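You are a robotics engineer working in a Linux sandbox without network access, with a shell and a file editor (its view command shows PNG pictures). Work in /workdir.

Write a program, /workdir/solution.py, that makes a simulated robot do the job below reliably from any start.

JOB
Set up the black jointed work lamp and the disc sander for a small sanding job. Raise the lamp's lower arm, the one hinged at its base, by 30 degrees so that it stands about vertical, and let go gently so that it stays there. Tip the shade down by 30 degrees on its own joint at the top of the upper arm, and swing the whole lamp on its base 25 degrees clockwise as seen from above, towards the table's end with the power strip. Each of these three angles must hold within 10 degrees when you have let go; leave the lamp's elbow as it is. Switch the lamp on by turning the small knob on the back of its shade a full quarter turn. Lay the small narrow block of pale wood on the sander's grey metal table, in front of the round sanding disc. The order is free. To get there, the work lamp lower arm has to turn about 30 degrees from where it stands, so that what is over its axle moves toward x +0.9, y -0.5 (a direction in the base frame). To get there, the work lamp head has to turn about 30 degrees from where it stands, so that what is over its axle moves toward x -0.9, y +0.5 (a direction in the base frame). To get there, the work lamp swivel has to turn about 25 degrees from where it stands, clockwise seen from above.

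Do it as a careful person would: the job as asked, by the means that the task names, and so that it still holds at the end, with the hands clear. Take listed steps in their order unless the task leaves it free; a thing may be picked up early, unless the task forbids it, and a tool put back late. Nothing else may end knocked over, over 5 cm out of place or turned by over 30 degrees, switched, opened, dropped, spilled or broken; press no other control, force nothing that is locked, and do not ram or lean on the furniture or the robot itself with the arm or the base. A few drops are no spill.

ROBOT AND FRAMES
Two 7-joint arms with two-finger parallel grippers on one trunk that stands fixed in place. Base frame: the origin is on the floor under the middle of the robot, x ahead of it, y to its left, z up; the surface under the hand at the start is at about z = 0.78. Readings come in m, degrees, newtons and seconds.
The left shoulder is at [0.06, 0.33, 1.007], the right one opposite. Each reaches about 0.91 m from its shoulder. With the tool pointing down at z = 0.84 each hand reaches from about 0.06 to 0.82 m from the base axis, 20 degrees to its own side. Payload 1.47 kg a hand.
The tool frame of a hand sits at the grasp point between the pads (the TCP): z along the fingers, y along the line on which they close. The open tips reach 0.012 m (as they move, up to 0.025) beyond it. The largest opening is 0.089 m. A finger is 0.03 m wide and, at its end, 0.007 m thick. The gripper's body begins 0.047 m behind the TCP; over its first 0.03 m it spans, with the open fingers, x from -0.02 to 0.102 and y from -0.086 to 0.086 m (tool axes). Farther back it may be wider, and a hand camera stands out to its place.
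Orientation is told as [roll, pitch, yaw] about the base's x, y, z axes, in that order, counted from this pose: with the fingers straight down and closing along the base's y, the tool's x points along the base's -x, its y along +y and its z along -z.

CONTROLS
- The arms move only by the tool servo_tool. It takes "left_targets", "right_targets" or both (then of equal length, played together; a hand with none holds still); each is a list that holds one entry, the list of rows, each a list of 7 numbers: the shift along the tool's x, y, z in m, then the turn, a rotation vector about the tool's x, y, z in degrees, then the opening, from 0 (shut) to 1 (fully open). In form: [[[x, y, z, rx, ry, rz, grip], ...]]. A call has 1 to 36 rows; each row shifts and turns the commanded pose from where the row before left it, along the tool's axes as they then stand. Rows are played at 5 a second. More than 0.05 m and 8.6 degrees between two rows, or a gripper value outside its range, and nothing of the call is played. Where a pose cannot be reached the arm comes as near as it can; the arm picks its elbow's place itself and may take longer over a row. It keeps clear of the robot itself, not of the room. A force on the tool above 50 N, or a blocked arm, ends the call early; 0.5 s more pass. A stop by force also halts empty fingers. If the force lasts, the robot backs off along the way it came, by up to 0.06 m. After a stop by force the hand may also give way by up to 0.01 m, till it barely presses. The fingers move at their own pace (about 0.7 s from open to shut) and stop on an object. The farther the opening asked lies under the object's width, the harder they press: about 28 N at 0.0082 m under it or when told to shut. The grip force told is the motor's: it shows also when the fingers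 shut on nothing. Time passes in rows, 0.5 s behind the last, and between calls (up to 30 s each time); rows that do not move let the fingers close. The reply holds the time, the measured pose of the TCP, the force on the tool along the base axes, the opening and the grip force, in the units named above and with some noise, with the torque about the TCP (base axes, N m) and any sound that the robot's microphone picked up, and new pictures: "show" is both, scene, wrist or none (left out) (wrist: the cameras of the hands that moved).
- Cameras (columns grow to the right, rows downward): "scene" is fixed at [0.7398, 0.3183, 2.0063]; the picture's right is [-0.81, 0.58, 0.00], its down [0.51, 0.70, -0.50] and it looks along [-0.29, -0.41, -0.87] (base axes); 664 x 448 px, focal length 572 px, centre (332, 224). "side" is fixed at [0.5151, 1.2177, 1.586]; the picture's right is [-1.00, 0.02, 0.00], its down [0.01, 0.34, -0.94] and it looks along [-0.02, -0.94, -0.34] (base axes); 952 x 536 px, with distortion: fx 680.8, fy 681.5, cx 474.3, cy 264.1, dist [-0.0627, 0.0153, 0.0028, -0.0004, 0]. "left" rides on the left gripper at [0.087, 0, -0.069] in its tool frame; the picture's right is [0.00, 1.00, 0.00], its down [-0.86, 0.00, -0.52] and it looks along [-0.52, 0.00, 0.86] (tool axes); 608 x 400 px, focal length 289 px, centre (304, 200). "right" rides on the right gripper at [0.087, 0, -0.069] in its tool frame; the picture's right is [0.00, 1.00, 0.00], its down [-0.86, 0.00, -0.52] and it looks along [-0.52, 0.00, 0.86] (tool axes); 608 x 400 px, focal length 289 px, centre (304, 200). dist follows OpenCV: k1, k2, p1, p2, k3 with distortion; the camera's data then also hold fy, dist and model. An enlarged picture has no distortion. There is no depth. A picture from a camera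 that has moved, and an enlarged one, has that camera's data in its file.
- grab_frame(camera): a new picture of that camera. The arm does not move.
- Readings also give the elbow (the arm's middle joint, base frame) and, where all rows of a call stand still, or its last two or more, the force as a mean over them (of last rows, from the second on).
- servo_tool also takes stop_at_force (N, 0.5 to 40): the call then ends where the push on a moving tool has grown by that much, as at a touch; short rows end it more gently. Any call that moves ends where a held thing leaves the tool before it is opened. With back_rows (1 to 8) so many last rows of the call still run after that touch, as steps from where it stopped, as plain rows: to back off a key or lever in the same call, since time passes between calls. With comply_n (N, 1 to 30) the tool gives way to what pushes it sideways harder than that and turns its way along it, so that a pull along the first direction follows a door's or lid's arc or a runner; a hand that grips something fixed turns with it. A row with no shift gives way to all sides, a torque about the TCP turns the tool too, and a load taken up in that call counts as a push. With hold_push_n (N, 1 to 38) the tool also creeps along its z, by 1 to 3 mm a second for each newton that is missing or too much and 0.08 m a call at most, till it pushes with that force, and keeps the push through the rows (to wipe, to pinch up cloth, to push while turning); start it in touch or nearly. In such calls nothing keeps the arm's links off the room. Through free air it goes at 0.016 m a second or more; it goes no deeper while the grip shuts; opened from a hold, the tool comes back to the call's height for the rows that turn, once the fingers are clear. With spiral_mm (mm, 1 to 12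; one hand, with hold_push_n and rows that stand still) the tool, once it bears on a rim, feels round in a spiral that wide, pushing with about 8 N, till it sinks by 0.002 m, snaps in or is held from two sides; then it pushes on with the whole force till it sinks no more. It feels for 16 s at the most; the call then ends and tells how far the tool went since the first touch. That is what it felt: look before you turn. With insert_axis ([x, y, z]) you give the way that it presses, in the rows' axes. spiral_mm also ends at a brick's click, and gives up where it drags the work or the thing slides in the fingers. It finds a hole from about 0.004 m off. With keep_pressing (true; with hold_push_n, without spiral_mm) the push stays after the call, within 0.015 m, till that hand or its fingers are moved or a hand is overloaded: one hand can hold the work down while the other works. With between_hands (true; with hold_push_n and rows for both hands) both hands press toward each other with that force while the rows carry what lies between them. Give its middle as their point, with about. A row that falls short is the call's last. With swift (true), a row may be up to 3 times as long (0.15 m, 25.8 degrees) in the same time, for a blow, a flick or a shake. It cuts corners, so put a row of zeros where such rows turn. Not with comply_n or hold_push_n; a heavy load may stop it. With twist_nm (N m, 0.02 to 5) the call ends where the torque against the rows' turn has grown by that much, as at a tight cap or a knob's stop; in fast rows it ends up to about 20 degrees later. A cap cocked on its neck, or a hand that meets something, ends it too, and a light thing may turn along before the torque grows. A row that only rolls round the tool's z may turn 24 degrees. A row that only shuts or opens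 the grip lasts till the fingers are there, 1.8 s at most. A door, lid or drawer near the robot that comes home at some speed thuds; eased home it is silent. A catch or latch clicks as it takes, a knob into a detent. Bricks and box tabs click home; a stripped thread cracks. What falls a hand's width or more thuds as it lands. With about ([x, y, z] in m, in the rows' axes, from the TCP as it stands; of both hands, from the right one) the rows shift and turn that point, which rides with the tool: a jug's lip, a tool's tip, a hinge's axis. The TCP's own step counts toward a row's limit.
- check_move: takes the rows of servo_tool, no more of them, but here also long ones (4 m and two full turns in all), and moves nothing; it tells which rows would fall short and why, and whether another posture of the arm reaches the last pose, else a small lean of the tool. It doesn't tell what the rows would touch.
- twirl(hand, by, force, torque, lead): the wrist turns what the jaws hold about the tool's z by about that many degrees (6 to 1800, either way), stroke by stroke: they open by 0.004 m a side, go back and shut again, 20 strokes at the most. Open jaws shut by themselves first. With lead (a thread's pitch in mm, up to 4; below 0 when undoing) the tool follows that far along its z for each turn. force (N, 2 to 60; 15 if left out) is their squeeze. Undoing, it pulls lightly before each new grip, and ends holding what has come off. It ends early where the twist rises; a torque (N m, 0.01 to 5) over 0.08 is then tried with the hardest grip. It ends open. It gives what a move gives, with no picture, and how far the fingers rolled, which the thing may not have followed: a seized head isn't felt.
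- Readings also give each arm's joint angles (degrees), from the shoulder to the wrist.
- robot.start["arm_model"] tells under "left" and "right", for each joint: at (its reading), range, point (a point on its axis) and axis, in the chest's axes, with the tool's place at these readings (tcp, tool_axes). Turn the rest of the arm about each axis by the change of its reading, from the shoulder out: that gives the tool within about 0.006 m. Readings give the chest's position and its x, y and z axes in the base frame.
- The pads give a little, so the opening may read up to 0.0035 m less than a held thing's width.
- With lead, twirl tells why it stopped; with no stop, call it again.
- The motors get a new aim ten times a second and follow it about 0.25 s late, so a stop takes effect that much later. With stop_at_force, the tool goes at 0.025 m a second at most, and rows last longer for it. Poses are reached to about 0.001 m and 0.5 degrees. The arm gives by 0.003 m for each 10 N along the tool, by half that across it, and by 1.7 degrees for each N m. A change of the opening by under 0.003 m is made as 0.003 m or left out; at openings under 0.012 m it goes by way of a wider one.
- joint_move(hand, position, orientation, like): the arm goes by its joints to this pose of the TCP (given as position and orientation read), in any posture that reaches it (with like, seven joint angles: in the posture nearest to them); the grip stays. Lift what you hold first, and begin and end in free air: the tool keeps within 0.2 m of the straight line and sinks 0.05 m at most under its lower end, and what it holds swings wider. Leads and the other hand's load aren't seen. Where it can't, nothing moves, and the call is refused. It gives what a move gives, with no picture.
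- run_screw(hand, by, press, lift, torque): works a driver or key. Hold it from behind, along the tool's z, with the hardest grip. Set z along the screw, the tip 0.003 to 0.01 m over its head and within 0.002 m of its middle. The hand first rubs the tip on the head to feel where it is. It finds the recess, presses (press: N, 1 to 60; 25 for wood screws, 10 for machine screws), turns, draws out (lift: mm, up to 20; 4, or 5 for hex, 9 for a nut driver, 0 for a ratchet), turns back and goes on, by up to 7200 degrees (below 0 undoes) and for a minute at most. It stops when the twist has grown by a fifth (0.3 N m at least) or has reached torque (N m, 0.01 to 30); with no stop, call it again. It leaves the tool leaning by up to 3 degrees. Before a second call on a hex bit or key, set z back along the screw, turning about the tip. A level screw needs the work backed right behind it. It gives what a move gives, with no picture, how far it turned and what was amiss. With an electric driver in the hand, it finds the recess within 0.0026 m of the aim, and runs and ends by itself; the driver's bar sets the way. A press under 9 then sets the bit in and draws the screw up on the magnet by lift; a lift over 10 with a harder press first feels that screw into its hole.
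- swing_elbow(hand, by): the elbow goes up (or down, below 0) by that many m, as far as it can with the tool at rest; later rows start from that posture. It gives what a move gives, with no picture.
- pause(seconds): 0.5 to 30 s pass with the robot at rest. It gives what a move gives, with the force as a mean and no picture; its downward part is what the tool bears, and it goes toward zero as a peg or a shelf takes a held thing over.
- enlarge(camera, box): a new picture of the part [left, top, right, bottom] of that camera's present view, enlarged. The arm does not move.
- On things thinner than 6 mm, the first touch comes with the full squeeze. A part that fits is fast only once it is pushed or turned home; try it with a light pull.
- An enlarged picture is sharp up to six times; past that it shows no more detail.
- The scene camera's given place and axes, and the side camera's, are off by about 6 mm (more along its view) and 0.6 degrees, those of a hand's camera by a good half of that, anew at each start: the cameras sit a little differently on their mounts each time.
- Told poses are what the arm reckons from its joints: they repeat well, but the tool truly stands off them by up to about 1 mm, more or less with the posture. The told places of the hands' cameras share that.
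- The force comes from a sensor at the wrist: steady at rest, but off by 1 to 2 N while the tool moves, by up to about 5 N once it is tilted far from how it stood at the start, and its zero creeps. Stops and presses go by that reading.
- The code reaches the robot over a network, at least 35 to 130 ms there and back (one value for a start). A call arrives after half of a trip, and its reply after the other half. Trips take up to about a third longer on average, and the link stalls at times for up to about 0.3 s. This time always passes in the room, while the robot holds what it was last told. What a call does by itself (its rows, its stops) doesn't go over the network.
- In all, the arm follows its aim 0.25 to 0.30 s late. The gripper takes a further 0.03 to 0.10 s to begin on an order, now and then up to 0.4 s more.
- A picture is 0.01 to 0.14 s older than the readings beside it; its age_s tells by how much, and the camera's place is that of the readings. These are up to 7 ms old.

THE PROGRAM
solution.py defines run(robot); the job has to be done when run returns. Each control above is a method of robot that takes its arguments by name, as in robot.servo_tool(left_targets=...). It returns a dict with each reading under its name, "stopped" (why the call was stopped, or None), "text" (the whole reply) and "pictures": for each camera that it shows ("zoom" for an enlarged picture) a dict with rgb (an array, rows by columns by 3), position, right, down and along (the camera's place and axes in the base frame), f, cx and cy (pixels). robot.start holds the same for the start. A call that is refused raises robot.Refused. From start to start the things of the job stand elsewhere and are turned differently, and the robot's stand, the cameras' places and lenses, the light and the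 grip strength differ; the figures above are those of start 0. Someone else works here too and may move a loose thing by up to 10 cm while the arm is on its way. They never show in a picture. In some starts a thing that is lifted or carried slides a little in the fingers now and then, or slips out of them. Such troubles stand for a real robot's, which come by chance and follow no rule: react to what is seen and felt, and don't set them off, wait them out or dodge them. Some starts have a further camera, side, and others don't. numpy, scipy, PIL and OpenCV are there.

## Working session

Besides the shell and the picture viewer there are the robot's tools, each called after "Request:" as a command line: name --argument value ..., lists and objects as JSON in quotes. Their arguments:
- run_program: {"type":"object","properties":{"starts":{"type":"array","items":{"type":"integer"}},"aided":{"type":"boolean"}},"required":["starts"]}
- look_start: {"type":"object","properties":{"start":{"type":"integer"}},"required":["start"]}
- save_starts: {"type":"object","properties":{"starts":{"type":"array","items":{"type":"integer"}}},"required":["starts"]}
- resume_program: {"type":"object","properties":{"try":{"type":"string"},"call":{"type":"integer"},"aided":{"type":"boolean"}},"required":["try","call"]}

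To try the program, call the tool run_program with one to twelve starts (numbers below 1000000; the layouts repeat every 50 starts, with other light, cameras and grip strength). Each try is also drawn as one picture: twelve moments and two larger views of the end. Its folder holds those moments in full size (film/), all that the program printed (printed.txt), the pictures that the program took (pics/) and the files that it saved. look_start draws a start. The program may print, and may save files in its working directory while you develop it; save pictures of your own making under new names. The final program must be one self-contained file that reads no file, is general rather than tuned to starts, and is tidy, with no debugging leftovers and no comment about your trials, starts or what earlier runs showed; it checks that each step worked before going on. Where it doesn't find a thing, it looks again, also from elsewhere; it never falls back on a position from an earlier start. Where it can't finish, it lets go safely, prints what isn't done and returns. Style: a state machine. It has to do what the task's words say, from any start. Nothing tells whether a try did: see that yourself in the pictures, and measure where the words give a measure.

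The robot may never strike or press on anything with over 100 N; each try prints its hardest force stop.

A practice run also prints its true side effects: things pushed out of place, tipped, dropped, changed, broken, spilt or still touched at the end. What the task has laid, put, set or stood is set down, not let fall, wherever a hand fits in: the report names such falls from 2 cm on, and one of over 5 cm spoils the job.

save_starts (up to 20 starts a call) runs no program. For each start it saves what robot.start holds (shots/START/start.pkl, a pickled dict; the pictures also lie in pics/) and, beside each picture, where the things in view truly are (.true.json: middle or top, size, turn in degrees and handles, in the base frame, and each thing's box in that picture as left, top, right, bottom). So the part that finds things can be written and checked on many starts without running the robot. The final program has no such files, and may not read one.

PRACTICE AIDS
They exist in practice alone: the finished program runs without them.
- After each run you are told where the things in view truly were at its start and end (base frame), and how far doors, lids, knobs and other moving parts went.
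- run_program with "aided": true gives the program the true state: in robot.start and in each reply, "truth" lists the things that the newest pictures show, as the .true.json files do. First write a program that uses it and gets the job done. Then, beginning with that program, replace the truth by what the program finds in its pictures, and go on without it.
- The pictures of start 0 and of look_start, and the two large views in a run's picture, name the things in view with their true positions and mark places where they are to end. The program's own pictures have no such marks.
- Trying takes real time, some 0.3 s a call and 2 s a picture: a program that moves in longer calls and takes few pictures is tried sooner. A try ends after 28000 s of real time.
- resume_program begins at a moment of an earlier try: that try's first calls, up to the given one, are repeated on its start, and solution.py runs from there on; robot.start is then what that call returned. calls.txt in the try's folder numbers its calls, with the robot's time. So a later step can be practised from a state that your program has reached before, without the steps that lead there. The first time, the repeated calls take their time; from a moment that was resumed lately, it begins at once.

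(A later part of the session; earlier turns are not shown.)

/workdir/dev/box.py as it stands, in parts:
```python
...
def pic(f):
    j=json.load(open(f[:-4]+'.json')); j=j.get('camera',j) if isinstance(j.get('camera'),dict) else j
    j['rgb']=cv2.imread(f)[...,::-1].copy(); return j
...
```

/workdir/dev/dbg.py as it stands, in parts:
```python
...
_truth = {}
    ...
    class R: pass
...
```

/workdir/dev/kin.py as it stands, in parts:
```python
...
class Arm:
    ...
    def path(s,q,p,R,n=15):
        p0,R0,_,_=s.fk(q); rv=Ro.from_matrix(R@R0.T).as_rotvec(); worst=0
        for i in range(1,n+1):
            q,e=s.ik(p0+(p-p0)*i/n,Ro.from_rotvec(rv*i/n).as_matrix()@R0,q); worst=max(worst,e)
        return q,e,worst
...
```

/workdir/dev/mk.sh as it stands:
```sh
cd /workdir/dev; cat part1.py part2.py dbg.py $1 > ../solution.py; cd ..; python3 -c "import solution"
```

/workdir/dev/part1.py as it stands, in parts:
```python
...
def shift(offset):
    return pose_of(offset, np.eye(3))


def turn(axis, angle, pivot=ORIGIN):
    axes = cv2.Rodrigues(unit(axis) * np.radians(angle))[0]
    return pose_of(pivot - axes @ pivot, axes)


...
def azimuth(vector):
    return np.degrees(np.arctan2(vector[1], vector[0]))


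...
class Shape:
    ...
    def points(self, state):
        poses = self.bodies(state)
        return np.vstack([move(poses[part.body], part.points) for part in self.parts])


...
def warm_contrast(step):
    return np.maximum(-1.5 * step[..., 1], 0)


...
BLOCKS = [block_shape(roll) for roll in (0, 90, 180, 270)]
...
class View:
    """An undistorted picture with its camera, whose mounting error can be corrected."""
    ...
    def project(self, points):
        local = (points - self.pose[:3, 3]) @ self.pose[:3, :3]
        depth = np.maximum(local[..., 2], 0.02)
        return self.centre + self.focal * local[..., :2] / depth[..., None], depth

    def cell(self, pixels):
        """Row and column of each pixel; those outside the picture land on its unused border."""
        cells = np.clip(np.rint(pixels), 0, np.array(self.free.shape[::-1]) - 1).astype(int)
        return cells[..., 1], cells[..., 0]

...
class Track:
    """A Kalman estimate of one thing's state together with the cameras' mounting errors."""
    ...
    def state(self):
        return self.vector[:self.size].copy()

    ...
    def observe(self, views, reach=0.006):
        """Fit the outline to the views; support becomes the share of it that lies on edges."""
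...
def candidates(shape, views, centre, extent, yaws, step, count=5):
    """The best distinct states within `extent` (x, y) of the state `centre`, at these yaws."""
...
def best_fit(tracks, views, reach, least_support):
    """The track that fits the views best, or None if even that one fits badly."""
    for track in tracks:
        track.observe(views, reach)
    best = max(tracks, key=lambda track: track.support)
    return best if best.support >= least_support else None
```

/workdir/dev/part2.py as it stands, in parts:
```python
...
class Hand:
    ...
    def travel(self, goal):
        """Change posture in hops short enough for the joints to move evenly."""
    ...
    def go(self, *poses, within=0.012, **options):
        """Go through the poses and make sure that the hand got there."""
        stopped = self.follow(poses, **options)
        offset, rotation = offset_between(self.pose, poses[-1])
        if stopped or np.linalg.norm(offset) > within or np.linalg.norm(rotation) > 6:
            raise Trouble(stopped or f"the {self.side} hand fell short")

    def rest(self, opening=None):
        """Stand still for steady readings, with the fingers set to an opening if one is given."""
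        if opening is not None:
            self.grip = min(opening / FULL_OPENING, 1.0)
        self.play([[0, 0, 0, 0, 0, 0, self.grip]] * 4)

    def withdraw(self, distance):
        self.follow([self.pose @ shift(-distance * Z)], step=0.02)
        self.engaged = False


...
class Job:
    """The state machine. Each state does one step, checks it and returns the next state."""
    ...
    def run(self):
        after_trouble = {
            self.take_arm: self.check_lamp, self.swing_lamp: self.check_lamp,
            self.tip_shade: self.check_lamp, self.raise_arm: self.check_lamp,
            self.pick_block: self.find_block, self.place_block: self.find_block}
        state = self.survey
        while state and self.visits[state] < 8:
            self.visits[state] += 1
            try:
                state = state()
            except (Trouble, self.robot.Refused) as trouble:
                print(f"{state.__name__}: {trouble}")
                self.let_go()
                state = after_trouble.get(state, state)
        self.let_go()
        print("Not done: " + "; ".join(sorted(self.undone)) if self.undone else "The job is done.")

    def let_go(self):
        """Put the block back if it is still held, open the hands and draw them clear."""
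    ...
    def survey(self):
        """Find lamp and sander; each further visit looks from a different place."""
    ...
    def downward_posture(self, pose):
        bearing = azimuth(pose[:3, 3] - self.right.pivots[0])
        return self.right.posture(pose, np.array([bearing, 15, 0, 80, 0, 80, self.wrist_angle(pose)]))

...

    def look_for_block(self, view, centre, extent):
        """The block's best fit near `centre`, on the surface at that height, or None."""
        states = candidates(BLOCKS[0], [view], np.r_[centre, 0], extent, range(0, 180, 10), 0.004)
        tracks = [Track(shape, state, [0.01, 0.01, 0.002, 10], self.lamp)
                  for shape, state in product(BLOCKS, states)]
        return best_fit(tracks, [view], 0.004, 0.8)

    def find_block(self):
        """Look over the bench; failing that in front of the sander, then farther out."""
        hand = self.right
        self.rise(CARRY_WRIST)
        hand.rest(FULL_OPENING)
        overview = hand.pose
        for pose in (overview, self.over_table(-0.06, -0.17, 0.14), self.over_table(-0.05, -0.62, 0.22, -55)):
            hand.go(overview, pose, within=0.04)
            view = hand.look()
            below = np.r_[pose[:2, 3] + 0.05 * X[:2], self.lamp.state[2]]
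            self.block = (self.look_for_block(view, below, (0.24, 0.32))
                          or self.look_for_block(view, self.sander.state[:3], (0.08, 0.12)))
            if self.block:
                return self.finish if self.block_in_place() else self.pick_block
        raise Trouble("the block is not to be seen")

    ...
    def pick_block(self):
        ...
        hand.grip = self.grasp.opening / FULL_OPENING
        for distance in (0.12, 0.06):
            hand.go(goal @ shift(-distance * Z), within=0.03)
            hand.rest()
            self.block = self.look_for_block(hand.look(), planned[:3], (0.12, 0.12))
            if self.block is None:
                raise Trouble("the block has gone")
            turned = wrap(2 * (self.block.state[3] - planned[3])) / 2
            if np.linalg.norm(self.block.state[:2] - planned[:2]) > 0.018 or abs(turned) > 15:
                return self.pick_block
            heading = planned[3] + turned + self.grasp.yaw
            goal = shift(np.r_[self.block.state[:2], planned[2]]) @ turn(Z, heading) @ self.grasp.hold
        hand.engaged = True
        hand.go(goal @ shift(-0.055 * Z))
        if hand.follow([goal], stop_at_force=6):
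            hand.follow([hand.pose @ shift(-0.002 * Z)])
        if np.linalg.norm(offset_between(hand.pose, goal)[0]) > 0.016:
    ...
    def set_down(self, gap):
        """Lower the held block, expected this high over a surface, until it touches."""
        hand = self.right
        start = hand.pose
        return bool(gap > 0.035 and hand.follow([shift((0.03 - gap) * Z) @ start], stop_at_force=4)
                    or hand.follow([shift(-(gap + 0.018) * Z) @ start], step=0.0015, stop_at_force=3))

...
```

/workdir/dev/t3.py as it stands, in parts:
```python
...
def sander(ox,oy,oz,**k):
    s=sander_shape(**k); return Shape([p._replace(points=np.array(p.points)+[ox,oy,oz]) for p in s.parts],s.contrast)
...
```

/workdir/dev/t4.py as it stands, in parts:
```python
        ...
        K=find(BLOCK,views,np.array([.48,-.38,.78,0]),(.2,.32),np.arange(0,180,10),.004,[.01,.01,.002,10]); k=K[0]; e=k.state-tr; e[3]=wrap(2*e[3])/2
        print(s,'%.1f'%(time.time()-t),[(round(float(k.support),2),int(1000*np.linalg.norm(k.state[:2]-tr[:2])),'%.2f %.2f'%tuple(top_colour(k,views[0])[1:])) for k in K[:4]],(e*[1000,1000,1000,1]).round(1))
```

View /workdir/runs/017_start65/film.png

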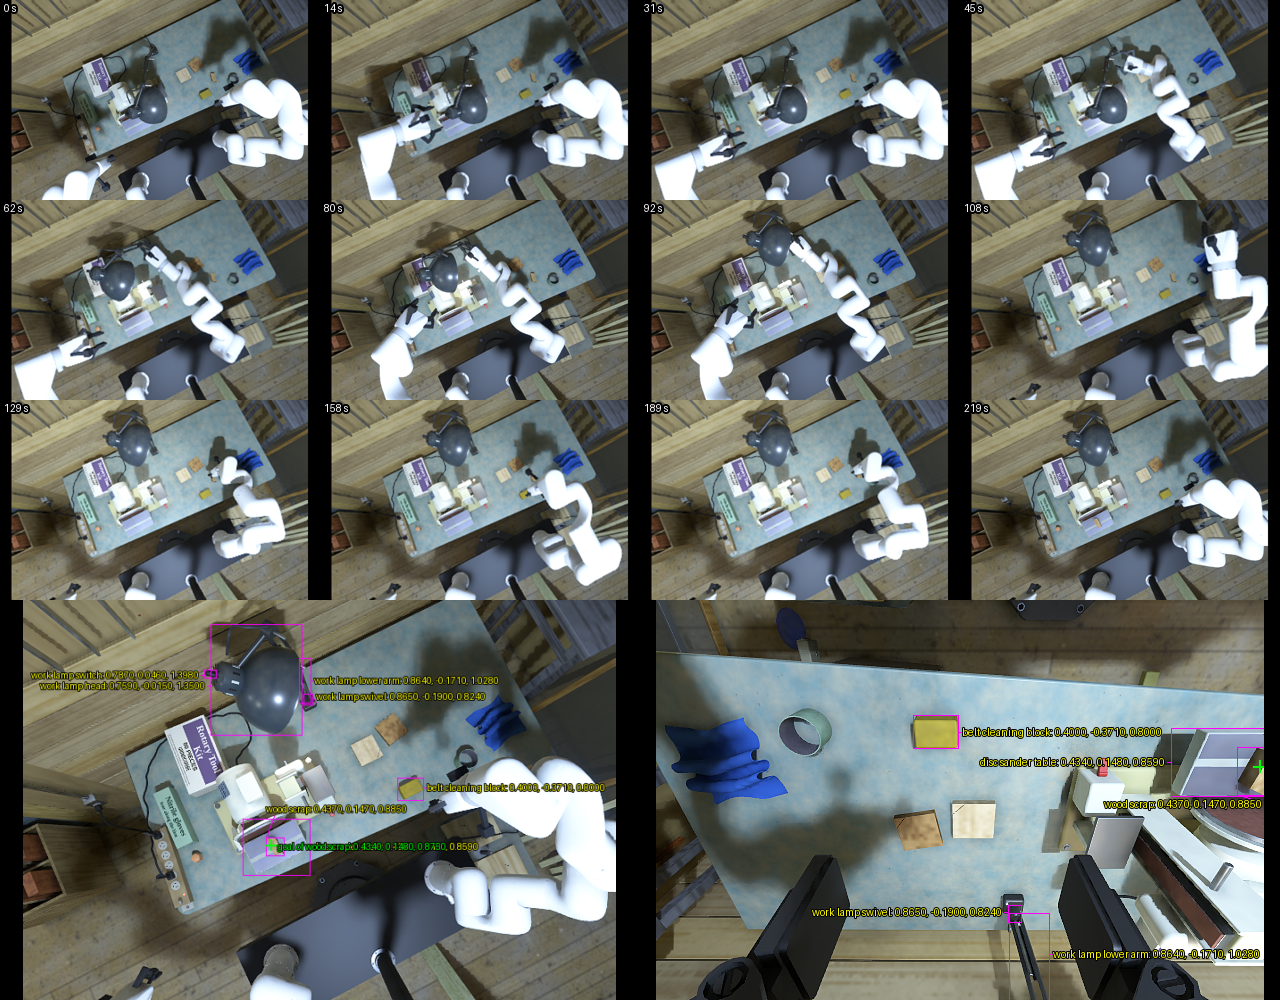

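```bash
cd /workdir; ls runs/017_start65/pics | grep -v json | tail -14; cat dev/box.py | head -40; cat dev/mont.py
```

```text
082_scene.png
083_side.png
084_left.png
085_right.png
095_right.png
101_right.png
105_right.png
111_right.png
117_right.png
120_right.png
126_right.png
132_right.png
136_right.png
153_right.png
import sys,json; sys.path.insert(0,'/workdir/dev')
from part1 import *
from mont import mont
def pic(f):
    j=json.load(open(f[:-4]+'.json')); j=j.get('camera',j) if isinstance(j.get('camera'),dict) else j
    j['rgb']=cv2.imread(f)[...,::-1].copy(); return j
def drawboxes(f,cam,origin,boxes,S=2):
    v=View(cam,pic(f)); im=np.clip(v.colour-12,0,255).astype(np.uint8)[...,::-1]; im=cv2.resize(im,None,fx=S,fy=S,interpolation=cv2.INTER_CUBIC)
    for i,(a,b) in enumerate(boxes):
        c=np.array(list(product(*zip(a,b))))+origin; col=[(0,0,255),(0,255,0),(255,0,0),(0,255,255),(255,0,255),(255,255,0)][i%6]
        for m in range(8):
            for k in (1,2,4):
                if not m&k:
                    px,dp=v.project(np.linspace(c[m],c[m|k],30)); px=px[dp>.03]
                    if len(px)>1: cv2.polylines(im,[np.round((px+.5)*S).astype(np.int32)],False,col,1,cv2.LINE_AA)
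    return im
import cv2,sys,numpy as np,os
def mont(ims,out,cols=3,W=608,labels=None):
    H=int(W*ims[0].shape[0]/ims[0].shape[1]); o=[]
    for i,im in enumerate(ims):
        im=cv2.resize(im,(W,H),interpolation=cv2.INTER_AREA if im.shape[1]>W else cv2.INTER_CUBIC)
        if labels: cv2.putText(im,str(labels[i]),(4,18),0,.6,(0,0,255),2)
        o.append(im)
    while len(o)%cols: o.append(o[0]*0)
    cv2.imwrite(out,np.vstack([np.hstack(o[i:i+cols]) for i in range(0,len(o),cols)]))
if __name__=='__main__':
    fs=sys.argv[3:]
    mont([cv2.imread(f) for f in fs],'/workdir/dev/a.jpg',int(sys.argv[1]),int(sys.argv[2]),['/'.join(f.split('/')[-3::2])[:-4] for f in fs])
```

```bash
cd /workdir; P=runs/017_start65/pics; python3 dev/mont.py 2 608 $P/095_right.png $P/101_right.png $P/105_right.png $P/111_right.png
```

```text
(no output)
```

View /workdir/dev/a.jpg

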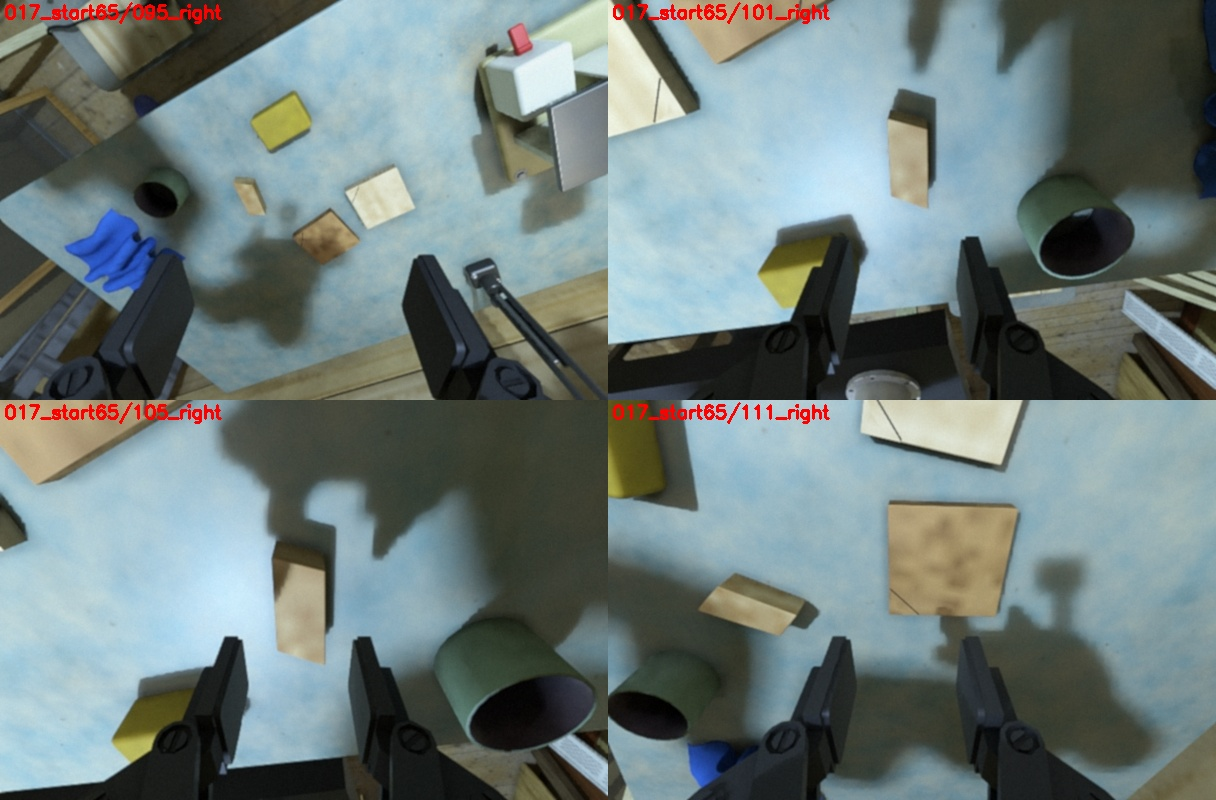

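```bash
cd /workdir; python3 - <<'EOF'
p='dev/part1.py'; s=open(p).read()
s=s.replace('''    def cell(self, pixels):''','''    def shows(self, points):
        pixels = self.project(points)[0]
        return np.all((pixels >= 0) & (pixels < self.free.shape[::-1]))

    def cell(self, pixels):''')
s=s.replace('''    best = max(tracks, key=lambda track: track.support)
    return best if best.support >= least_support else None''','''    good = [track for track in tracks if track.support >= least_support]
    return max(good, key=lambda track: track.support, default=None)''')
open(p,'w').write(s)
p='dev/part2.py'; s=open(p).read()
s=s.replace('''                  for shape, state in product(BLOCKS, states)]''','''                  for shape, state in product(BLOCKS, states) if view.shows(shape.points(state))]''')
open(p,'w').write(s)
EOF
sh dev/mk.sh
cat > dev/margin.py <<'EOF'
import sys,re,glob,json; sys.path.insert(0,'/workdir/dev')
from box import *
from multiprocessing import Pool
def items(run):
    L=open(run+'/log.txt').read().splitlines()
    if '== make_room' not in L: return []
    L=L[L.index('== make_room'):]
    out=[];op=None;st=None
    for l in L:
        if l.startswith('=='): st=l[3:]
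        m=re.search(r' r t .* o ([\d.]+)',l)
        if m: op=float(m.group(1))
        if l.startswith('  block'):
            t=eval(l[l.rindex('[['):]) if '[[' in l else None
            out.append((st,op,t))
    pics=sorted(glob.glob(run+'/pics/*_right.png'))[-len(out):] if out else []
    return [(p,)+o for p,o in zip(pics,out)]
def work(it):
    p,st,op,t=it
    if t is None: return None
    v=View('right',pic(p),op); c=np.array(t[0]); z=0.873 if c[2]>.85 else 0.78
    if st=='find_block': centre=np.r_[v.pose[:2,3],z]; ext=(.24,.32)
    else: centre=np.r_[c[:2],z]; ext=(.12,.12)
    states=candidates(BLOCKS[0],[v],np.r_[centre,0],ext,range(0,180,10),0.004)
    rank=[i for i,s in enumerate(states) if np.linalg.norm(s[:2]-c[:2])<.015]
    tr=[Track(sh,s,[.01,.01,.002,10]) for sh,s in product(BLOCKS,states) if v.shows(sh.points(s))]
    for k in tr: k.observe([v],0.004)
    T=[k for k in tr if np.linalg.norm(k.state[:2]-c[:2])<.015]; F=[k for k in tr if k not in T]
    f=max(F,key=lambda k:k.support,default=None)
    return p,st,rank,max([k.support for k in T],default=0),f and f.support or 0,f and (f.state[:2]-c[:2]).round(3)
if __name__=='__main__':
    its=[i for r in sorted(sum([glob.glob(f'/workdir/runs/{a}_start*') for a in sys.argv[1:]],[])) for i in items(r)]
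    with Pool(8) as P: R=[r for r in P.map(work,its) if r]
    print(len(R))
    R.sort(key=lambda r:r[3]-r[4])
    for r in R[:12]: print(r[0][14:],r[1],r[2],'%.2f %.2f'%r[3:5],r[5])
    print('min true',sorted(round(r[3],2) for r in R)[:8],'max false',sorted(round(r[4],2) for r in R)[-8:])
EOF
nproc; time python3 dev/margin.py 012 013 017
```

```text
2
110
013_start5/pics/138_right.png find_block [] 0.00 0.96 [ 0.08  -0.492]
013_start5/pics/100_right.png pick_block [] 0.00 0.95 [0.003 0.071]
013_start5/pics/154_right.png find_block [0, 4] 0.00 0.63 [ 0.009 -0.35 ]
013_start5/pics/130_right.png pick_block [] 0.14 0.40 [-0.026 -0.067]
013_start5/pics/086_right.png find_block [] 0.00 0.00 None
013_start5/pics/113_right.png find_block [] 0.00 0.00 None
013_start5/pics/134_right.png pick_block [] 0.00 0.00 None
013_start59/pics/143_right.png pick_block [0, 1] 0.97 0.93 [-0.12   0.084]
017_start52/pics/102_right.png pick_block [0] 0.98 0.87 [-0.128 -0.124]
013_start5/pics/103_right.png pick_block [0, 1] 0.95 0.82 [0.    0.016]
012_start10/pics/137_right.png pick_block [0] 0.97 0.74 [ 0.107 -0.035]
017_start63/pics/119_right.png place_block [0] 0.96 0.71 [0.02  0.003]
min true [0, 0, 0, 0, 0, 0, np.float64(0.14), np.float64(0.9)] max false [np.float64(0.71), np.float64(0.71), np.float64(0.74), np.float64(0.82), np.float64(0.87), np.float64(0.93), np.float64(0.95), np.float64(0.96)]
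real	0m36.294s
user	1m8.675s
sys	0m2.348s
```

```bash
cd /workdir; grep -v "^   \. " runs/013_start5/log.txt | awk '/== make_room/,0' | cut -c1-150; python3 dev/mont.py 2 608 runs/013_start59/pics/143_right.png runs/017_start52/pics/102_right.png runs/012_start10/pics/137_right.png runs/013_start5/pics/138_right.png
```

```text
== make_room
== find_block
  block (array([ 0.532, -0.432,  0.78 , 78.414]), 0, 0.96) [[0.534, -0.434, 0.793], -97.0, [0.075, 0.032, 0.026]]
== pick_block
  grasp yaw 180 lean 10 [-0.002  0.     0.029]
  block (array([ 0.536, -0.434,  0.781, 79.089]), 0, 0.96) [[0.534, -0.434, 0.793], -97.0, [0.075, 0.032, 0.026]]
  block (array([ 0.531, -0.501,  0.781, 78.24 ]), 0, 0.94) [[0.529, -0.504, 0.793], -97.0, [0.075, 0.032, 0.026]]
== pick_block
  grasp yaw 180 lean 10 [-0.002  0.     0.029]
  block (array([ 0.531, -0.503,  0.781, 78.594]), 0, 0.94) [[0.529, -0.504, 0.793], -97.0, [0.075, 0.032, 0.026]]
  block (array([ 0.53 , -0.503,  0.78 , 78.115]), 0, 0.96) [[0.529, -0.504, 0.793], -97.0, [0.075, 0.032, 0.026]]
== place_block
place_block: stopped in row 4 (right hand): the held thing left the tool; the commanded pose is now the measured one
== find_block
  block (array([  0.457,  -0.389,   0.781, 130.46 ]), 2, 0.94) [[0.533, -0.499, 0.882], -95.0, [0.075, 0.032, 0.026]]
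== pick_block
  grasp yaw 180 lean 10 [-0.002  0.     0.029]
  block (array([  0.459,  -0.389,   0.781, 130.498]), 2, 0.97) [[0.533, -0.499, 0.882], -95.0, [0.075, 0.032, 0.026]]
  block (array([  0.459,  -0.389,   0.781, 130.198]), 2, 0.96) [[0.533, -0.499, 0.882], -95.0, [0.075, 0.032, 0.026]]
== place_block
place_block: stopped in row 21 (right hand): the held thing left the tool; the commanded pose is now the measured one
== find_block
  block None [[0.376, 0.1, 0.793], -20.0, [0.075, 0.032, 0.026]]
  block None [[0.376, 0.1, 0.793], -20.0, [0.075, 0.032, 0.026]]
  block (array([  0.375,   0.103,   0.78 , 164.91 ]), 2, 0.97) [[0.376, 0.1, 0.793], -20.0, [0.075, 0.032, 0.026]]
== pick_block
  grasp yaw 180 lean 40 [-0.023  0.     0.031]
  block (array([  0.377,   0.103,   0.779, 164.745]), 2, 0.96) [[0.376, 0.1, 0.793], -20.0, [0.075, 0.032, 0.026]]
  block (array([  0.377,   0.103,   0.779, -15.198]), 2, 0.94) [[0.376, 0.1, 0.793], -20.0, [0.075, 0.032, 0.026]]
== place_block
  block (array([0.438, 0.254, 0.871, 0.956]), 2, 0.91) [[0.438, 0.251, 0.885], -4.0, [0.075, 0.032, 0.026]]
== finish
The job is done.
```

View /workdir/dev/a.jpg

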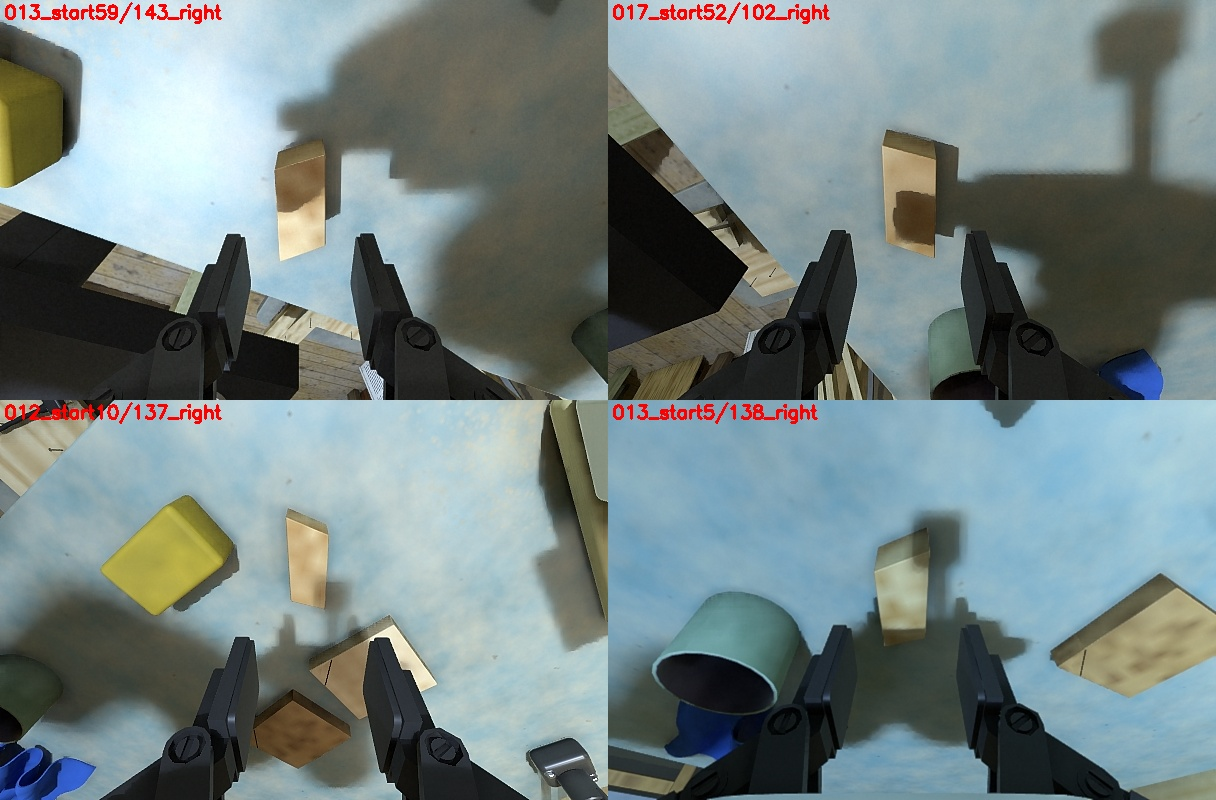

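```bash
cd /workdir; python3 - <<'EOF'
p='dev/part1.py'; s=open(p).read()
s=s.replace('''        pixels = self.project(points)[0]
        return np.all((pixels >= 0) & (pixels < self.free.shape[::-1]))
''','''        """Whether most of the points are in the picture and not behind the fingers."""
        return self.free[self.cell(self.project(points)[0])].mean() > 0.7
''')
open(p,'w').write(s)
EOF
sh dev/mk.sh; sed -i "s/for r in sorted(sum(\(.*\),\[\])) for i/for r in sorted(sum(\1,[])) if r[-10:]!='013_start5' for i/" dev/margin.py;  python3 dev/margin.py 012 013 017
```

```text
96
017_start60/pics/125_right.png pick_block [0] 0.97 0.73 [ 0.09  -0.011]
017_start63/pics/119_right.png place_block [0] 0.96 0.71 [0.02  0.003]
017_start56/pics/118_right.png place_block [0] 0.97 0.71 [ 0.02  -0.003]
017_start51/pics/119_right.png place_block [0] 0.96 0.69 [0.016 0.003]
017_start57/pics/127_right.png place_block [0] 0.94 0.67 [0.018 0.002]
017_start65/pics/136_right.png pick_block [0] 0.95 0.68 [ 0.016 -0.002]
017_start53/pics/103_right.png pick_block [0] 0.97 0.69 [0.093 0.   ]
017_start65/pics/095_right.png find_block [0] 0.90 0.62 [-0.092  0.111]
017_start50/pics/099_right.png pick_block [0] 0.98 0.69 [-0.107  0.067]
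017_start65/pics/120_right.png pick_block [0] 0.96 0.66 [ 0.016 -0.002]
013_start4/pics/099_right.png pick_block [0] 0.96 0.66 [0.075 0.056]
017_start53/pics/120_right.png place_block [0] 0.95 0.66 [ 0.019 -0.005]
min true [np.float64(0.79), np.float64(0.9), np.float64(0.9), np.float64(0.9), np.float64(0.91), np.float64(0.91), np.float64(0.93), np.float64(0.93)] max false [np.float64(0.67), np.float64(0.68), np.float64(0.69), np.float64(0.69), np.float64(0.69), np.float64(0.71), np.float64(0.71), np.float64(0.73)]
```

```bash
cd /workdir; sed -i "s/    print('min true'/    print([r for r in R if r[3]<.85]); print('min true'/" dev/margin.py; python3 dev/margin.py 012 013 017 | tail -2 | cut -c1-400
```

```text
[('/workdir/runs/017_start57/pics/102_right.png', 'pick_block', [0], np.float64(0.7949623379539302), np.float64(0.25064618580818476), array([-0.122, -0.062]))]
min true [np.float64(0.79), np.float64(0.9), np.float64(0.9), np.float64(0.9), np.float64(0.91), np.float64(0.91), np.float64(0.93), np.float64(0.93)] max false [np.float64(0.67), np.float64(0.68), np.float64(0.69), np.float64(0.69), np.float64(0.69), np.float64(0.71), np.float64(0.71), np.float64(0.73)]
```

```bash
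cd /workdir; python3 - <<'EOF'
p='dev/part2.py'; s=open(p).read()
old=s[s.index("    def look_for_block(self"):s.index("    def find_block(self):")]
new='''    def look_for_block(self, view, centre, extent):
        """The block's best fit near `centre`, at that height or on something lying there; else None."""
        for lift, spread in ((0, 0.002), (0.02, 0.008), (0.04, 0.008)):
            states = candidates(BLOCKS[0], [view], np.r_[centre + lift * Z, 0], extent, range(0, 180, 10), 0.004)
            tracks = [Track(shape, state, [0.01, 0.01, spread, 10], self.lamp)
                      for shape, state in product(BLOCKS, states) if view.shows(shape.points(state))]
            block = best_fit(tracks, [view], 0.004, 0.8)
            if block:
                return block
        return None

'''
s=s.replace(old,new)
s=s.replace("if np.linalg.norm(self.block.state[:2] - planned[:2]) > 0.018 or abs(turned) > 15:","if np.linalg.norm(self.block.state[:3] - planned[:3]) > 0.018 or abs(turned) > 15:")
open(p,'w').write(s)
EOF
cat > dev/x3.py <<'EOF'

def dev_main(r):
    job = Job(r); hand = job.right
    job.survey()
    def cycle():
        state = job.find_block
        for n in range(10):
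            try: state = state()
            except Trouble as t:
                print('trouble', t); job.let_go(); state = job.find_block
            if state == job.place_block: return True
        print('GAVE UP'); return False
    def put(x, y, z, yaw, lean=0):
        yaw_now = azimuth((hand.pose @ np.linalg.inv(job.grasp.hold))[:3, 0])
        goal = shift([x, y, job.sander.state[2] + 0.03]) @ turn(Z, yaw) @ job.grasp.hold
        hand.travel(job.downward_posture(shift(hand.pose[:3, 3] - goal[:3, 3]) @ goal))
        hand.go(goal)
        job.set_down(goal[2, 3] - job.grasp.hold[2, 3] - z)
        hand.rest(0.036); job.carrying = False; hand.withdraw(0.05)
        print('PUT', x, y, z, yaw)
    if not cycle(): return
    Yb = np.array(_truth['belt cleaning block']['centre']); print('yellow', _truth['belt cleaning block'])
    put(Yb[0], Yb[1], 0.82, -90)
    if not cycle(): return
    put(Yb[0] + 0.0, Yb[1] - 0.055, 0.80, -90)
    if not cycle(): return
    print('DONE')
    job.let_go()
EOF
sh dev/mk.sh x3.py
```

```text
(no output)
```

Request:
run_program --starts '[65,67]' --aided true

```text
start 65: the program ran to its end; ended at 274 s after 114 calls; force stops 0; side effects: none; picture: runs/018_start65/film.png
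truly, at the start (base frame, m): work lamp lower arm middle [0.778, -0.126, 0.997], turned to 0.0 degrees (shut -35.0, open 10.0); work lamp head middle [0.471, 0.056, 1.24], turned to 0.0 degrees (shut -40.0, open 40.0); work lamp swivel middle [0.865, -0.19, 0.824], turned to 22.0 degrees (shut -46.0, open 40.0); work lamp switch middle [0.47, 0.122, 1.29], turned to 0.0 degrees (shut 0.0, open 90.0); wood scrap middle [0.482, -0.485, 0.793], turned -9.0 degrees; disc sander table middle [0.434, 0.148, 0.859], turned to 0.0 degrees (shut 0.0, open 22.0); disc sander disc middle [0.503, 0.16, 0.913], turned to 0.0 degrees (shut 0.0, open 360.0); work lamp upper arm middle [0.616, -0.033, 1.224], turned to 0.0 degrees (shut -40.0, open 15.0); belt cleaning block middle [0.4, -0.371, 0.8], turned -180.0 degrees; power strip switch middle [0.415, 0.528, 0.838], turned to 36.0 degrees (shut 0.0, open 36.0)
truly, at the end (base frame, m): work lamp lower arm middle [0.784, -0.119, 0.997], turned to 0.0 degrees (shut -35.0, open 10.0); work lamp head middle [0.492, 0.088, 1.24], turned to 0.0 degrees (shut -40.0, open 40.0); work lamp swivel middle [0.865, -0.19, 0.824], turned to 17.2 degrees (shut -46.0, open 40.0); work lamp switch middle [0.498, 0.154, 1.29], turned to 0.0 degrees (shut 0.0, open 90.0); wood scrap middle [0.399, -0.373, 0.833], turned 95.0 degrees; disc sander table middle [0.434, 0.148, 0.859], turned to 0.0 degrees (shut 0.0, open 22.0); belt cleaning block middle [0.4, -0.371, 0.8], turned -180.0 degrees; curled sanding belt middle [0.4, -0.6, 0.805], turned -180.0 degrees; oak coaster blank middle [0.63, -0.42, 0.788], turned -170.0 degrees; disc sander disc middle [0.503, 0.16, 0.913], turned to 0.0 degrees (shut 0.0, open 360.0); maple coaster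 blank middle [0.6, -0.3, 0.788], turned -180.0 degrees; denim rag middle [0.474, -0.78, 0.796], its own corners [[0.538, -0.687, 0.782], [0.382, -0.719, 0.781], [0.396, -0.868, 0.781], [0.564, -0.843, 0.786]], 45% lying open; work lamp upper arm middle [0.63, -0.012, 1.224], turned to 0.0 degrees (shut -40.0, open 15.0)
truly, parts that move: work lamp lower arm turns from -35 (shut) to 10 (open) degrees: 0 at the start, 0 to 0 on the way, 0 at the end; work lamp head turns from -40 (shut) to 40 (open) degrees: 0 at the start, 0 to 0 on the way, 0 at the end; work lamp swivel turns from -46 (shut) to 40 (open) degrees: 22 at the start, 17.2 to 22 on the way, 17.2 at the end; work lamp switch turns from 0 (shut) to 90 (open) degrees: 0 at the start, 0 to 0 on the way, 0 at the end; disc sander table turns from 0 (shut) to 22 (open) degrees: 0 at the start, 0 to 0 on the way, 0 at the end; disc sander disc turns from 0 (shut) to 360 (open) degrees: 0 at the start, 0 to 0 on the way, 0 at the end; work lamp upper arm turns from -40 (shut) to 15 (open) degrees: 0 at the start, 0 to 0 on the way, 0 at the end; power strip switch turns from 0 (shut) to 36 (open) degrees: 36 at the start, 36 to 36 on the way, 36 at the end
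yellow {'name': 'belt cleaning block', 'centre': [0.4, -0.371, 0.8], 'size': [0.05, 0.075, 0.04], 'yaw': -180.0, 'tilt': 0, 'foot_top_z': [0.78, 0.82]}
PUT 0.4 -0.371 0.82 -90
trouble the block is not to be seen
trouble the block is not to be seen
trouble the block is not to be seen
trouble the block is not to be seen
trouble the block is not to be seen
trouble the block is not to be seen
trouble the block is not to be seen
trouble the block is not to be seen
trouble the block is not to be seen
trouble the block is not to be seen
GAVE UP

start 67: the program ran to its end; ended at 282 s after 125 calls; force stops 0; side effects: none; picture: runs/018_start67/film.png
truly, at the start (base frame, m): work lamp lower arm middle [0.778, -0.126, 0.997], turned to 0.0 degrees (shut -35.0, open 10.0); work lamp head middle [0.471, 0.056, 1.24], turned to 0.0 degrees (shut -40.0, open 40.0); work lamp swivel middle [0.865, -0.19, 0.824], turned to 22.0 degrees (shut -46.0, open 40.0); work lamp switch middle [0.47, 0.122, 1.29], turned to 0.0 degrees (shut 0.0, open 90.0); wood scrap middle [0.5, -0.409, 0.793], turned 91.0 degrees; disc sander table middle [0.434, 0.148, 0.859], turned to 0.0 degrees (shut 0.0, open 22.0); disc sander disc middle [0.503, 0.16, 0.913], turned to 0.0 degrees (shut 0.0, open 360.0); work lamp upper arm middle [0.616, -0.033, 1.224], turned to 0.0 degrees (shut -40.0, open 15.0); belt cleaning block middle [0.4, -0.33, 0.8], turned -180.0 degrees; power strip switch middle [0.415, 0.528, 0.838], turned to 36.0 degrees (shut 0.0, open 36.0)
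truly, at the end (base frame, m): work lamp lower arm middle [0.784, -0.12, 0.997], turned to 0.0 degrees (shut -35.0, open 10.0); work lamp head middle [0.491, 0.087, 1.24], turned to 0.0 degrees (shut -40.0, open 40.0); work lamp swivel middle [0.865, -0.19, 0.824], turned to 17.4 degrees (shut -46.0, open 40.0); work lamp switch middle [0.496, 0.153, 1.29], turned to 0.0 degrees (shut 0.0, open 90.0); wood scrap middle [0.399, -0.327, 0.833], turned 95.0 degrees; disc sander table middle [0.434, 0.148, 0.859], turned to 0.0 degrees (shut 0.0, open 22.0); curled sanding belt middle [0.4, -0.6, 0.805], turned -180.0 degrees; belt cleaning block middle [0.4, -0.33, 0.8], turned -180.0 degrees; oak coaster blank middle [0.63, -0.42, 0.788], turned -170.0 degrees; disc sander disc middle [0.503, 0.16, 0.913], turned to 0.0 degrees (shut 0.0, open 360.0); maple coaster blank middle [0.6, -0.3, 0.788], turned -180.0 degrees; denim rag middle [0.474, -0.78, 0.796], its own corners [[0.538, -0.687, 0.782], [0.382, -0.719, 0.781], [0.396, -0.868, 0.781], [0.564, -0.843, 0.786]], 45% lying open; work lamp upper arm middle [0.63, -0.013, 1.224], turned to 0.0 degrees (shut -40.0, open 15.0)
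truly, parts that move: work lamp lower arm turns from -35 (shut) to 10 (open) degrees: 0 at the start, 0 to 0 on the way, 0 at the end; work lamp head turns from -40 (shut) to 40 (open) degrees: 0 at the start, 0 to 0 on the way, 0 at the end; work lamp swivel turns from -46 (shut) to 40 (open) degrees: 22 at the start, 17.4 to 22 on the way, 17.4 at the end; work lamp switch turns from 0 (shut) to 90 (open) degrees: 0 at the start, 0 to 0 on the way, 0 at the end; disc sander table turns from 0 (shut) to 22 (open) degrees: 0 at the start, 0 to 0 on the way, 0 at the end; disc sander disc turns from 0 (shut) to 360 (open) degrees: 0 at the start, 0 to 0 on the way, 0 at the end; work lamp upper arm turns from -40 (shut) to 15 (open) degrees: 0 at the start, 0 to 0 on the way, 0 at the end; power strip switch turns from 0 (shut) to 36 (open) degrees: 36 at the start, 36 to 36 on the way, 36 at the end
trouble the block has gone
yellow {'name': 'belt cleaning block', 'centre': [0.4, -0.33, 0.8], 'size': [0.05, 0.075, 0.04], 'yaw': -180.0, 'tilt': 0, 'foot_top_z': [0.78, 0.82]}
PUT 0.4 -0.33 0.82 -90
trouble the block is not to be seen
trouble the block is not to be seen
trouble the block is not to be seen
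trouble the block is not to be seen
trouble the block is not to be seen
trouble the block is not to be seen
trouble the block is not to be seen
trouble the block is not to be seen
trouble the block is not to be seen
trouble the block is not to be seen
GAVE UP
```

```bash
cd /workdir; grep -v "^   \. " runs/018_start67/log.txt | head -16 | cut -c1-150; ls runs/018_start67/pics/*right.png | head -12; P=runs/018_start67/pics; python3 dev/mont.py 3 500 $(ls $P/*right.png | sed -n 3,11p)
```

```text
== survey
  lamp [  0.871  -0.185   0.775 148.807   0.045  -0.071   0.645] 0.91 sander [ 0.439  0.144  0.87  -0.205] 0.93
== find_block
  block (array([ 0.506, -0.407,  0.775, 86.686]), 0, 0.92) [[0.5, -0.409, 0.793], 91.0, [0.075, 0.032, 0.026]]
== pick_block
  grasp yaw 180 lean 0 [0.    0.    0.027]
  block (array([ 0.504, -0.41 ,  0.778, 86.707]), 0, 0.98) [[0.5, -0.409, 0.793], 91.0, [0.075, 0.032, 0.026]]
  block None [[0.439, -0.459, 0.793], 91.0, [0.075, 0.032, 0.026]]
trouble the block has gone
== find_block
  block (array([ 0.445, -0.459,  0.775, 86.41 ]), 0, 0.93) [[0.439, -0.459, 0.793], 91.0, [0.075, 0.032, 0.026]]
== pick_block
  grasp yaw 180 lean 0 [0.    0.    0.027]
  block (array([ 0.443, -0.461,  0.778, 86.492]), 0, 0.97) [[0.439, -0.459, 0.793], 91.0, [0.075, 0.032, 0.026]]
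  block (array([ 0.443, -0.462,  0.777, 86.292]), 0, 0.97) [[0.439, -0.459, 0.793], 91.0, [0.075, 0.032, 0.026]]
yellow {'name': 'belt cleaning block', 'centre': [0.4, -0.33, 0.8], 'size': [0.05, 0.075, 0.04], 'yaw': -180.0, 'tilt': 0, 'foot_top_z': [0.78, 0.82]}
runs/018_start67/pics/000_right.png
runs/018_start67/pics/007_right.png
runs/018_start67/pics/017_right.png
runs/018_start67/pics/022_right.png
runs/018_start67/pics/026_right.png
runs/018_start67/pics/032_right.png
runs/018_start67/pics/037_right.png
runs/018_start67/pics/041_right.png
runs/018_start67/pics/062_right.png
runs/018_start67/pics/065_right.png
runs/018_start67/pics/068_right.png
runs/018_start67/pics/073_right.png
```

View /workdir/dev/a.jpg

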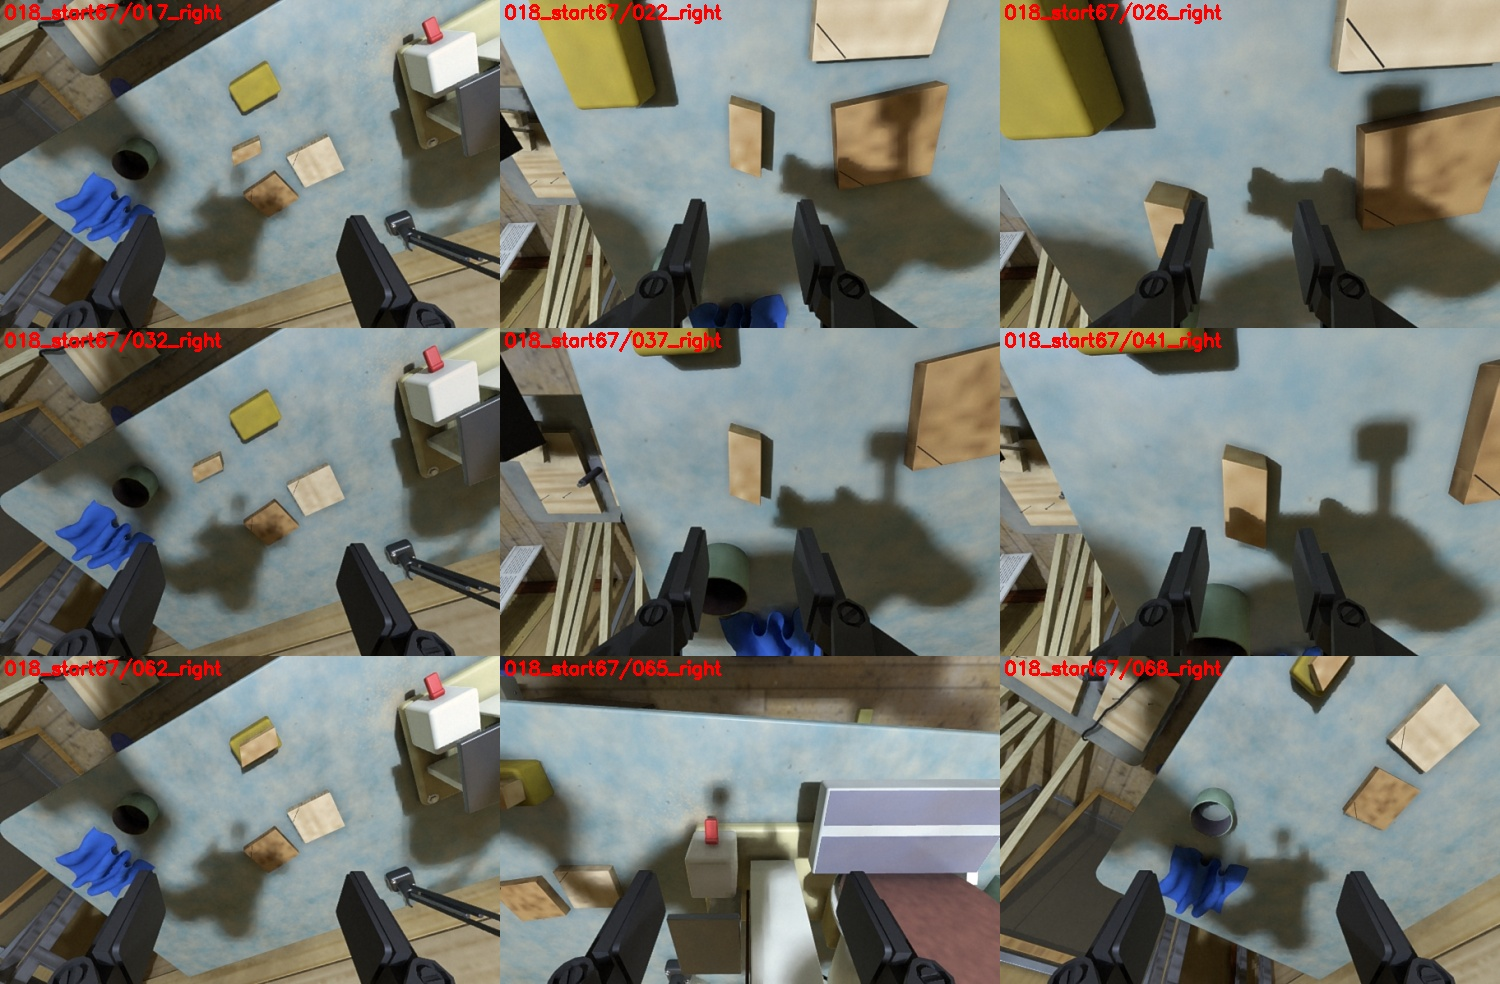

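```bash
cd /workdir; python3 - <<'EOF'
p='dev/part1.py'; s=open(p).read()
s=s.replace("    return np.maximum(-1.5 * step[..., 1], 0)","    return np.hypot(1.5 * step[..., 1].clip(max=0), 2.5 * step[..., 2].clip(0))")
open(p,'w').write(s)
EOF
cat > dev/t_y.py <<'EOF'
import sys; sys.path.insert(0,'/workdir/dev')
from box import *
import glob
for f,op in (('/workdir/runs/018_start67/pics/062_right.png',.0884),('/workdir/runs/018_start67/pics/073_right.png',.0884),(sorted(glob.glob('/workdir/runs/018_start65/pics/*right.png'))[5],.0884),('/workdir/runs/018_start67/pics/065_right.png',.0884),('/workdir/runs/018_start67/pics/068_right.png',.0884)):
    v=View('right',pic(f),op)
    for lift,sp in ((0,.002),(.02,.008),(.04,.008)):
        states=candidates(BLOCKS[0],[v],np.r_[v.pose[:2,3],.78+lift,0],(.24,.32),range(0,180,10),0.004)
        tr=[Track(sh,s,[.01,.01,sp,10]) for sh,s in product(BLOCKS,states) if v.shows(sh.points(s))]
        b=best_fit(tr,[v],.004,0)
        print(f[-28:],lift,b and (b.state.round(3),round(b.support,2)))
EOF
python3 dev/t_y.py; python3 dev/margin.py 012 013 017 | cut -c1-300
```

```text
8_start67/pics/062_right.png 0 (array([ 0.415, -0.327,  0.781, 96.687]), np.float64(0.62))
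8_start67/pics/062_right.png 0.02 (array([ 0.404, -0.327,  0.824, 91.67 ]), np.float64(0.89))
8_start67/pics/062_right.png 0.04 (array([ 0.402, -0.327,  0.831, 91.094]), np.float64(0.91))
8_start67/pics/073_right.png 0 (array([ 0.392, -0.334,  0.782, 89.118]), np.float64(0.62))
8_start67/pics/073_right.png 0.02 (array([ 0.404, -0.328,  0.825, 91.012]), np.float64(0.88))
8_start67/pics/073_right.png 0.04 (array([ 0.403, -0.327,  0.832, 90.579]), np.float64(0.89))
8_start65/pics/048_right.png 0 (array([ 0.389, -0.375,  0.781, 89.596]), np.float64(0.6))
8_start65/pics/048_right.png 0.02 (array([ 0.401, -0.373,  0.823, 92.587]), np.float64(0.83))
8_start65/pics/048_right.png 0.04 (array([ 0.4  , -0.372,  0.83 , 92.229]), np.float64(0.84))
8_start67/pics/065_right.png 0 (array([ 0.417, -0.321,  0.782, 97.26 ]), np.float64(0.67))
8_start67/pics/065_right.png 0.02 (array([ 0.409, -0.305,  0.804, 97.722]), np.float64(0.73))
8_start67/pics/065_right.png 0.04 (array([ 0.382, -0.269,  0.822,  1.234]), np.float64(0.44))
8_start67/pics/068_right.png 0 (array([ 0.394, -0.356,  0.78 , -0.511]), np.float64(0.58))
8_start67/pics/068_right.png 0.02 (array([ 0.168, -0.529,  0.851, -2.802]), np.float64(0.75))
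8_start67/pics/068_right.png 0.04 (array([ 0.256, -0.677,  0.813,  0.73 ]), np.float64(0.69))
96
012_start10/pics/155_right.png place_block [0] 0.95 0.85 [0.015 0.006]
013_start11/pics/117_right.png place_block [0] 0.97 0.79 [0.016 0.004]
017_start63/pics/119_right.png place_block [0] 0.95 0.73 [0.017 0.003]
017_start60/pics/125_right.png pick_block [0] 0.96 0.73 [ 0.09  -0.011]
017_start56/pics/118_right.png place_block [0] 0.96 0.71 [ 0.016 -0.003]
013_start4/pics/118_right.png place_block [0] 0.96 0.71 [0.019 0.003]
017_start53/pics/103_right.png pick_block [0] 0.96 0.69 [0.093 0.   ]
017_start57/pics/127_right.png place_block [0] 0.93 0.66 [0.019 0.002]
017_start67/pics/092_right.png find_block [0] 0.90 0.62 [-0.109  0.076]
017_start53/pics/120_right.png place_block [0] 0.94 0.67 [ 0.019 -0.005]
017_start51/pics/119_right.png place_block [0] 0.97 0.69 [0.017 0.002]
017_start65/pics/136_right.png pick_block [0] 0.95 0.66 [ 0.016 -0.002]
[('/workdir/runs/017_start57/pics/102_right.png', 'pick_block', [0], np.float64(0.7838621543943072), np.float64(0.32863322784057136), array([-0.014,  0.006]))]
min true [np.float64(0.78), np.float64(0.9), np.float64(0.91), np.float64(0.91), np.float64(0.91), np.float64(0.91), np.float64(0.92), np.float64(0.92)] max false [np.float64(0.69), np.float64(0.69), np.float64(0.71), np.float64(0.71), np.float64(0.73), np.float64(0.73), np.float64(0.79), np.float64
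```

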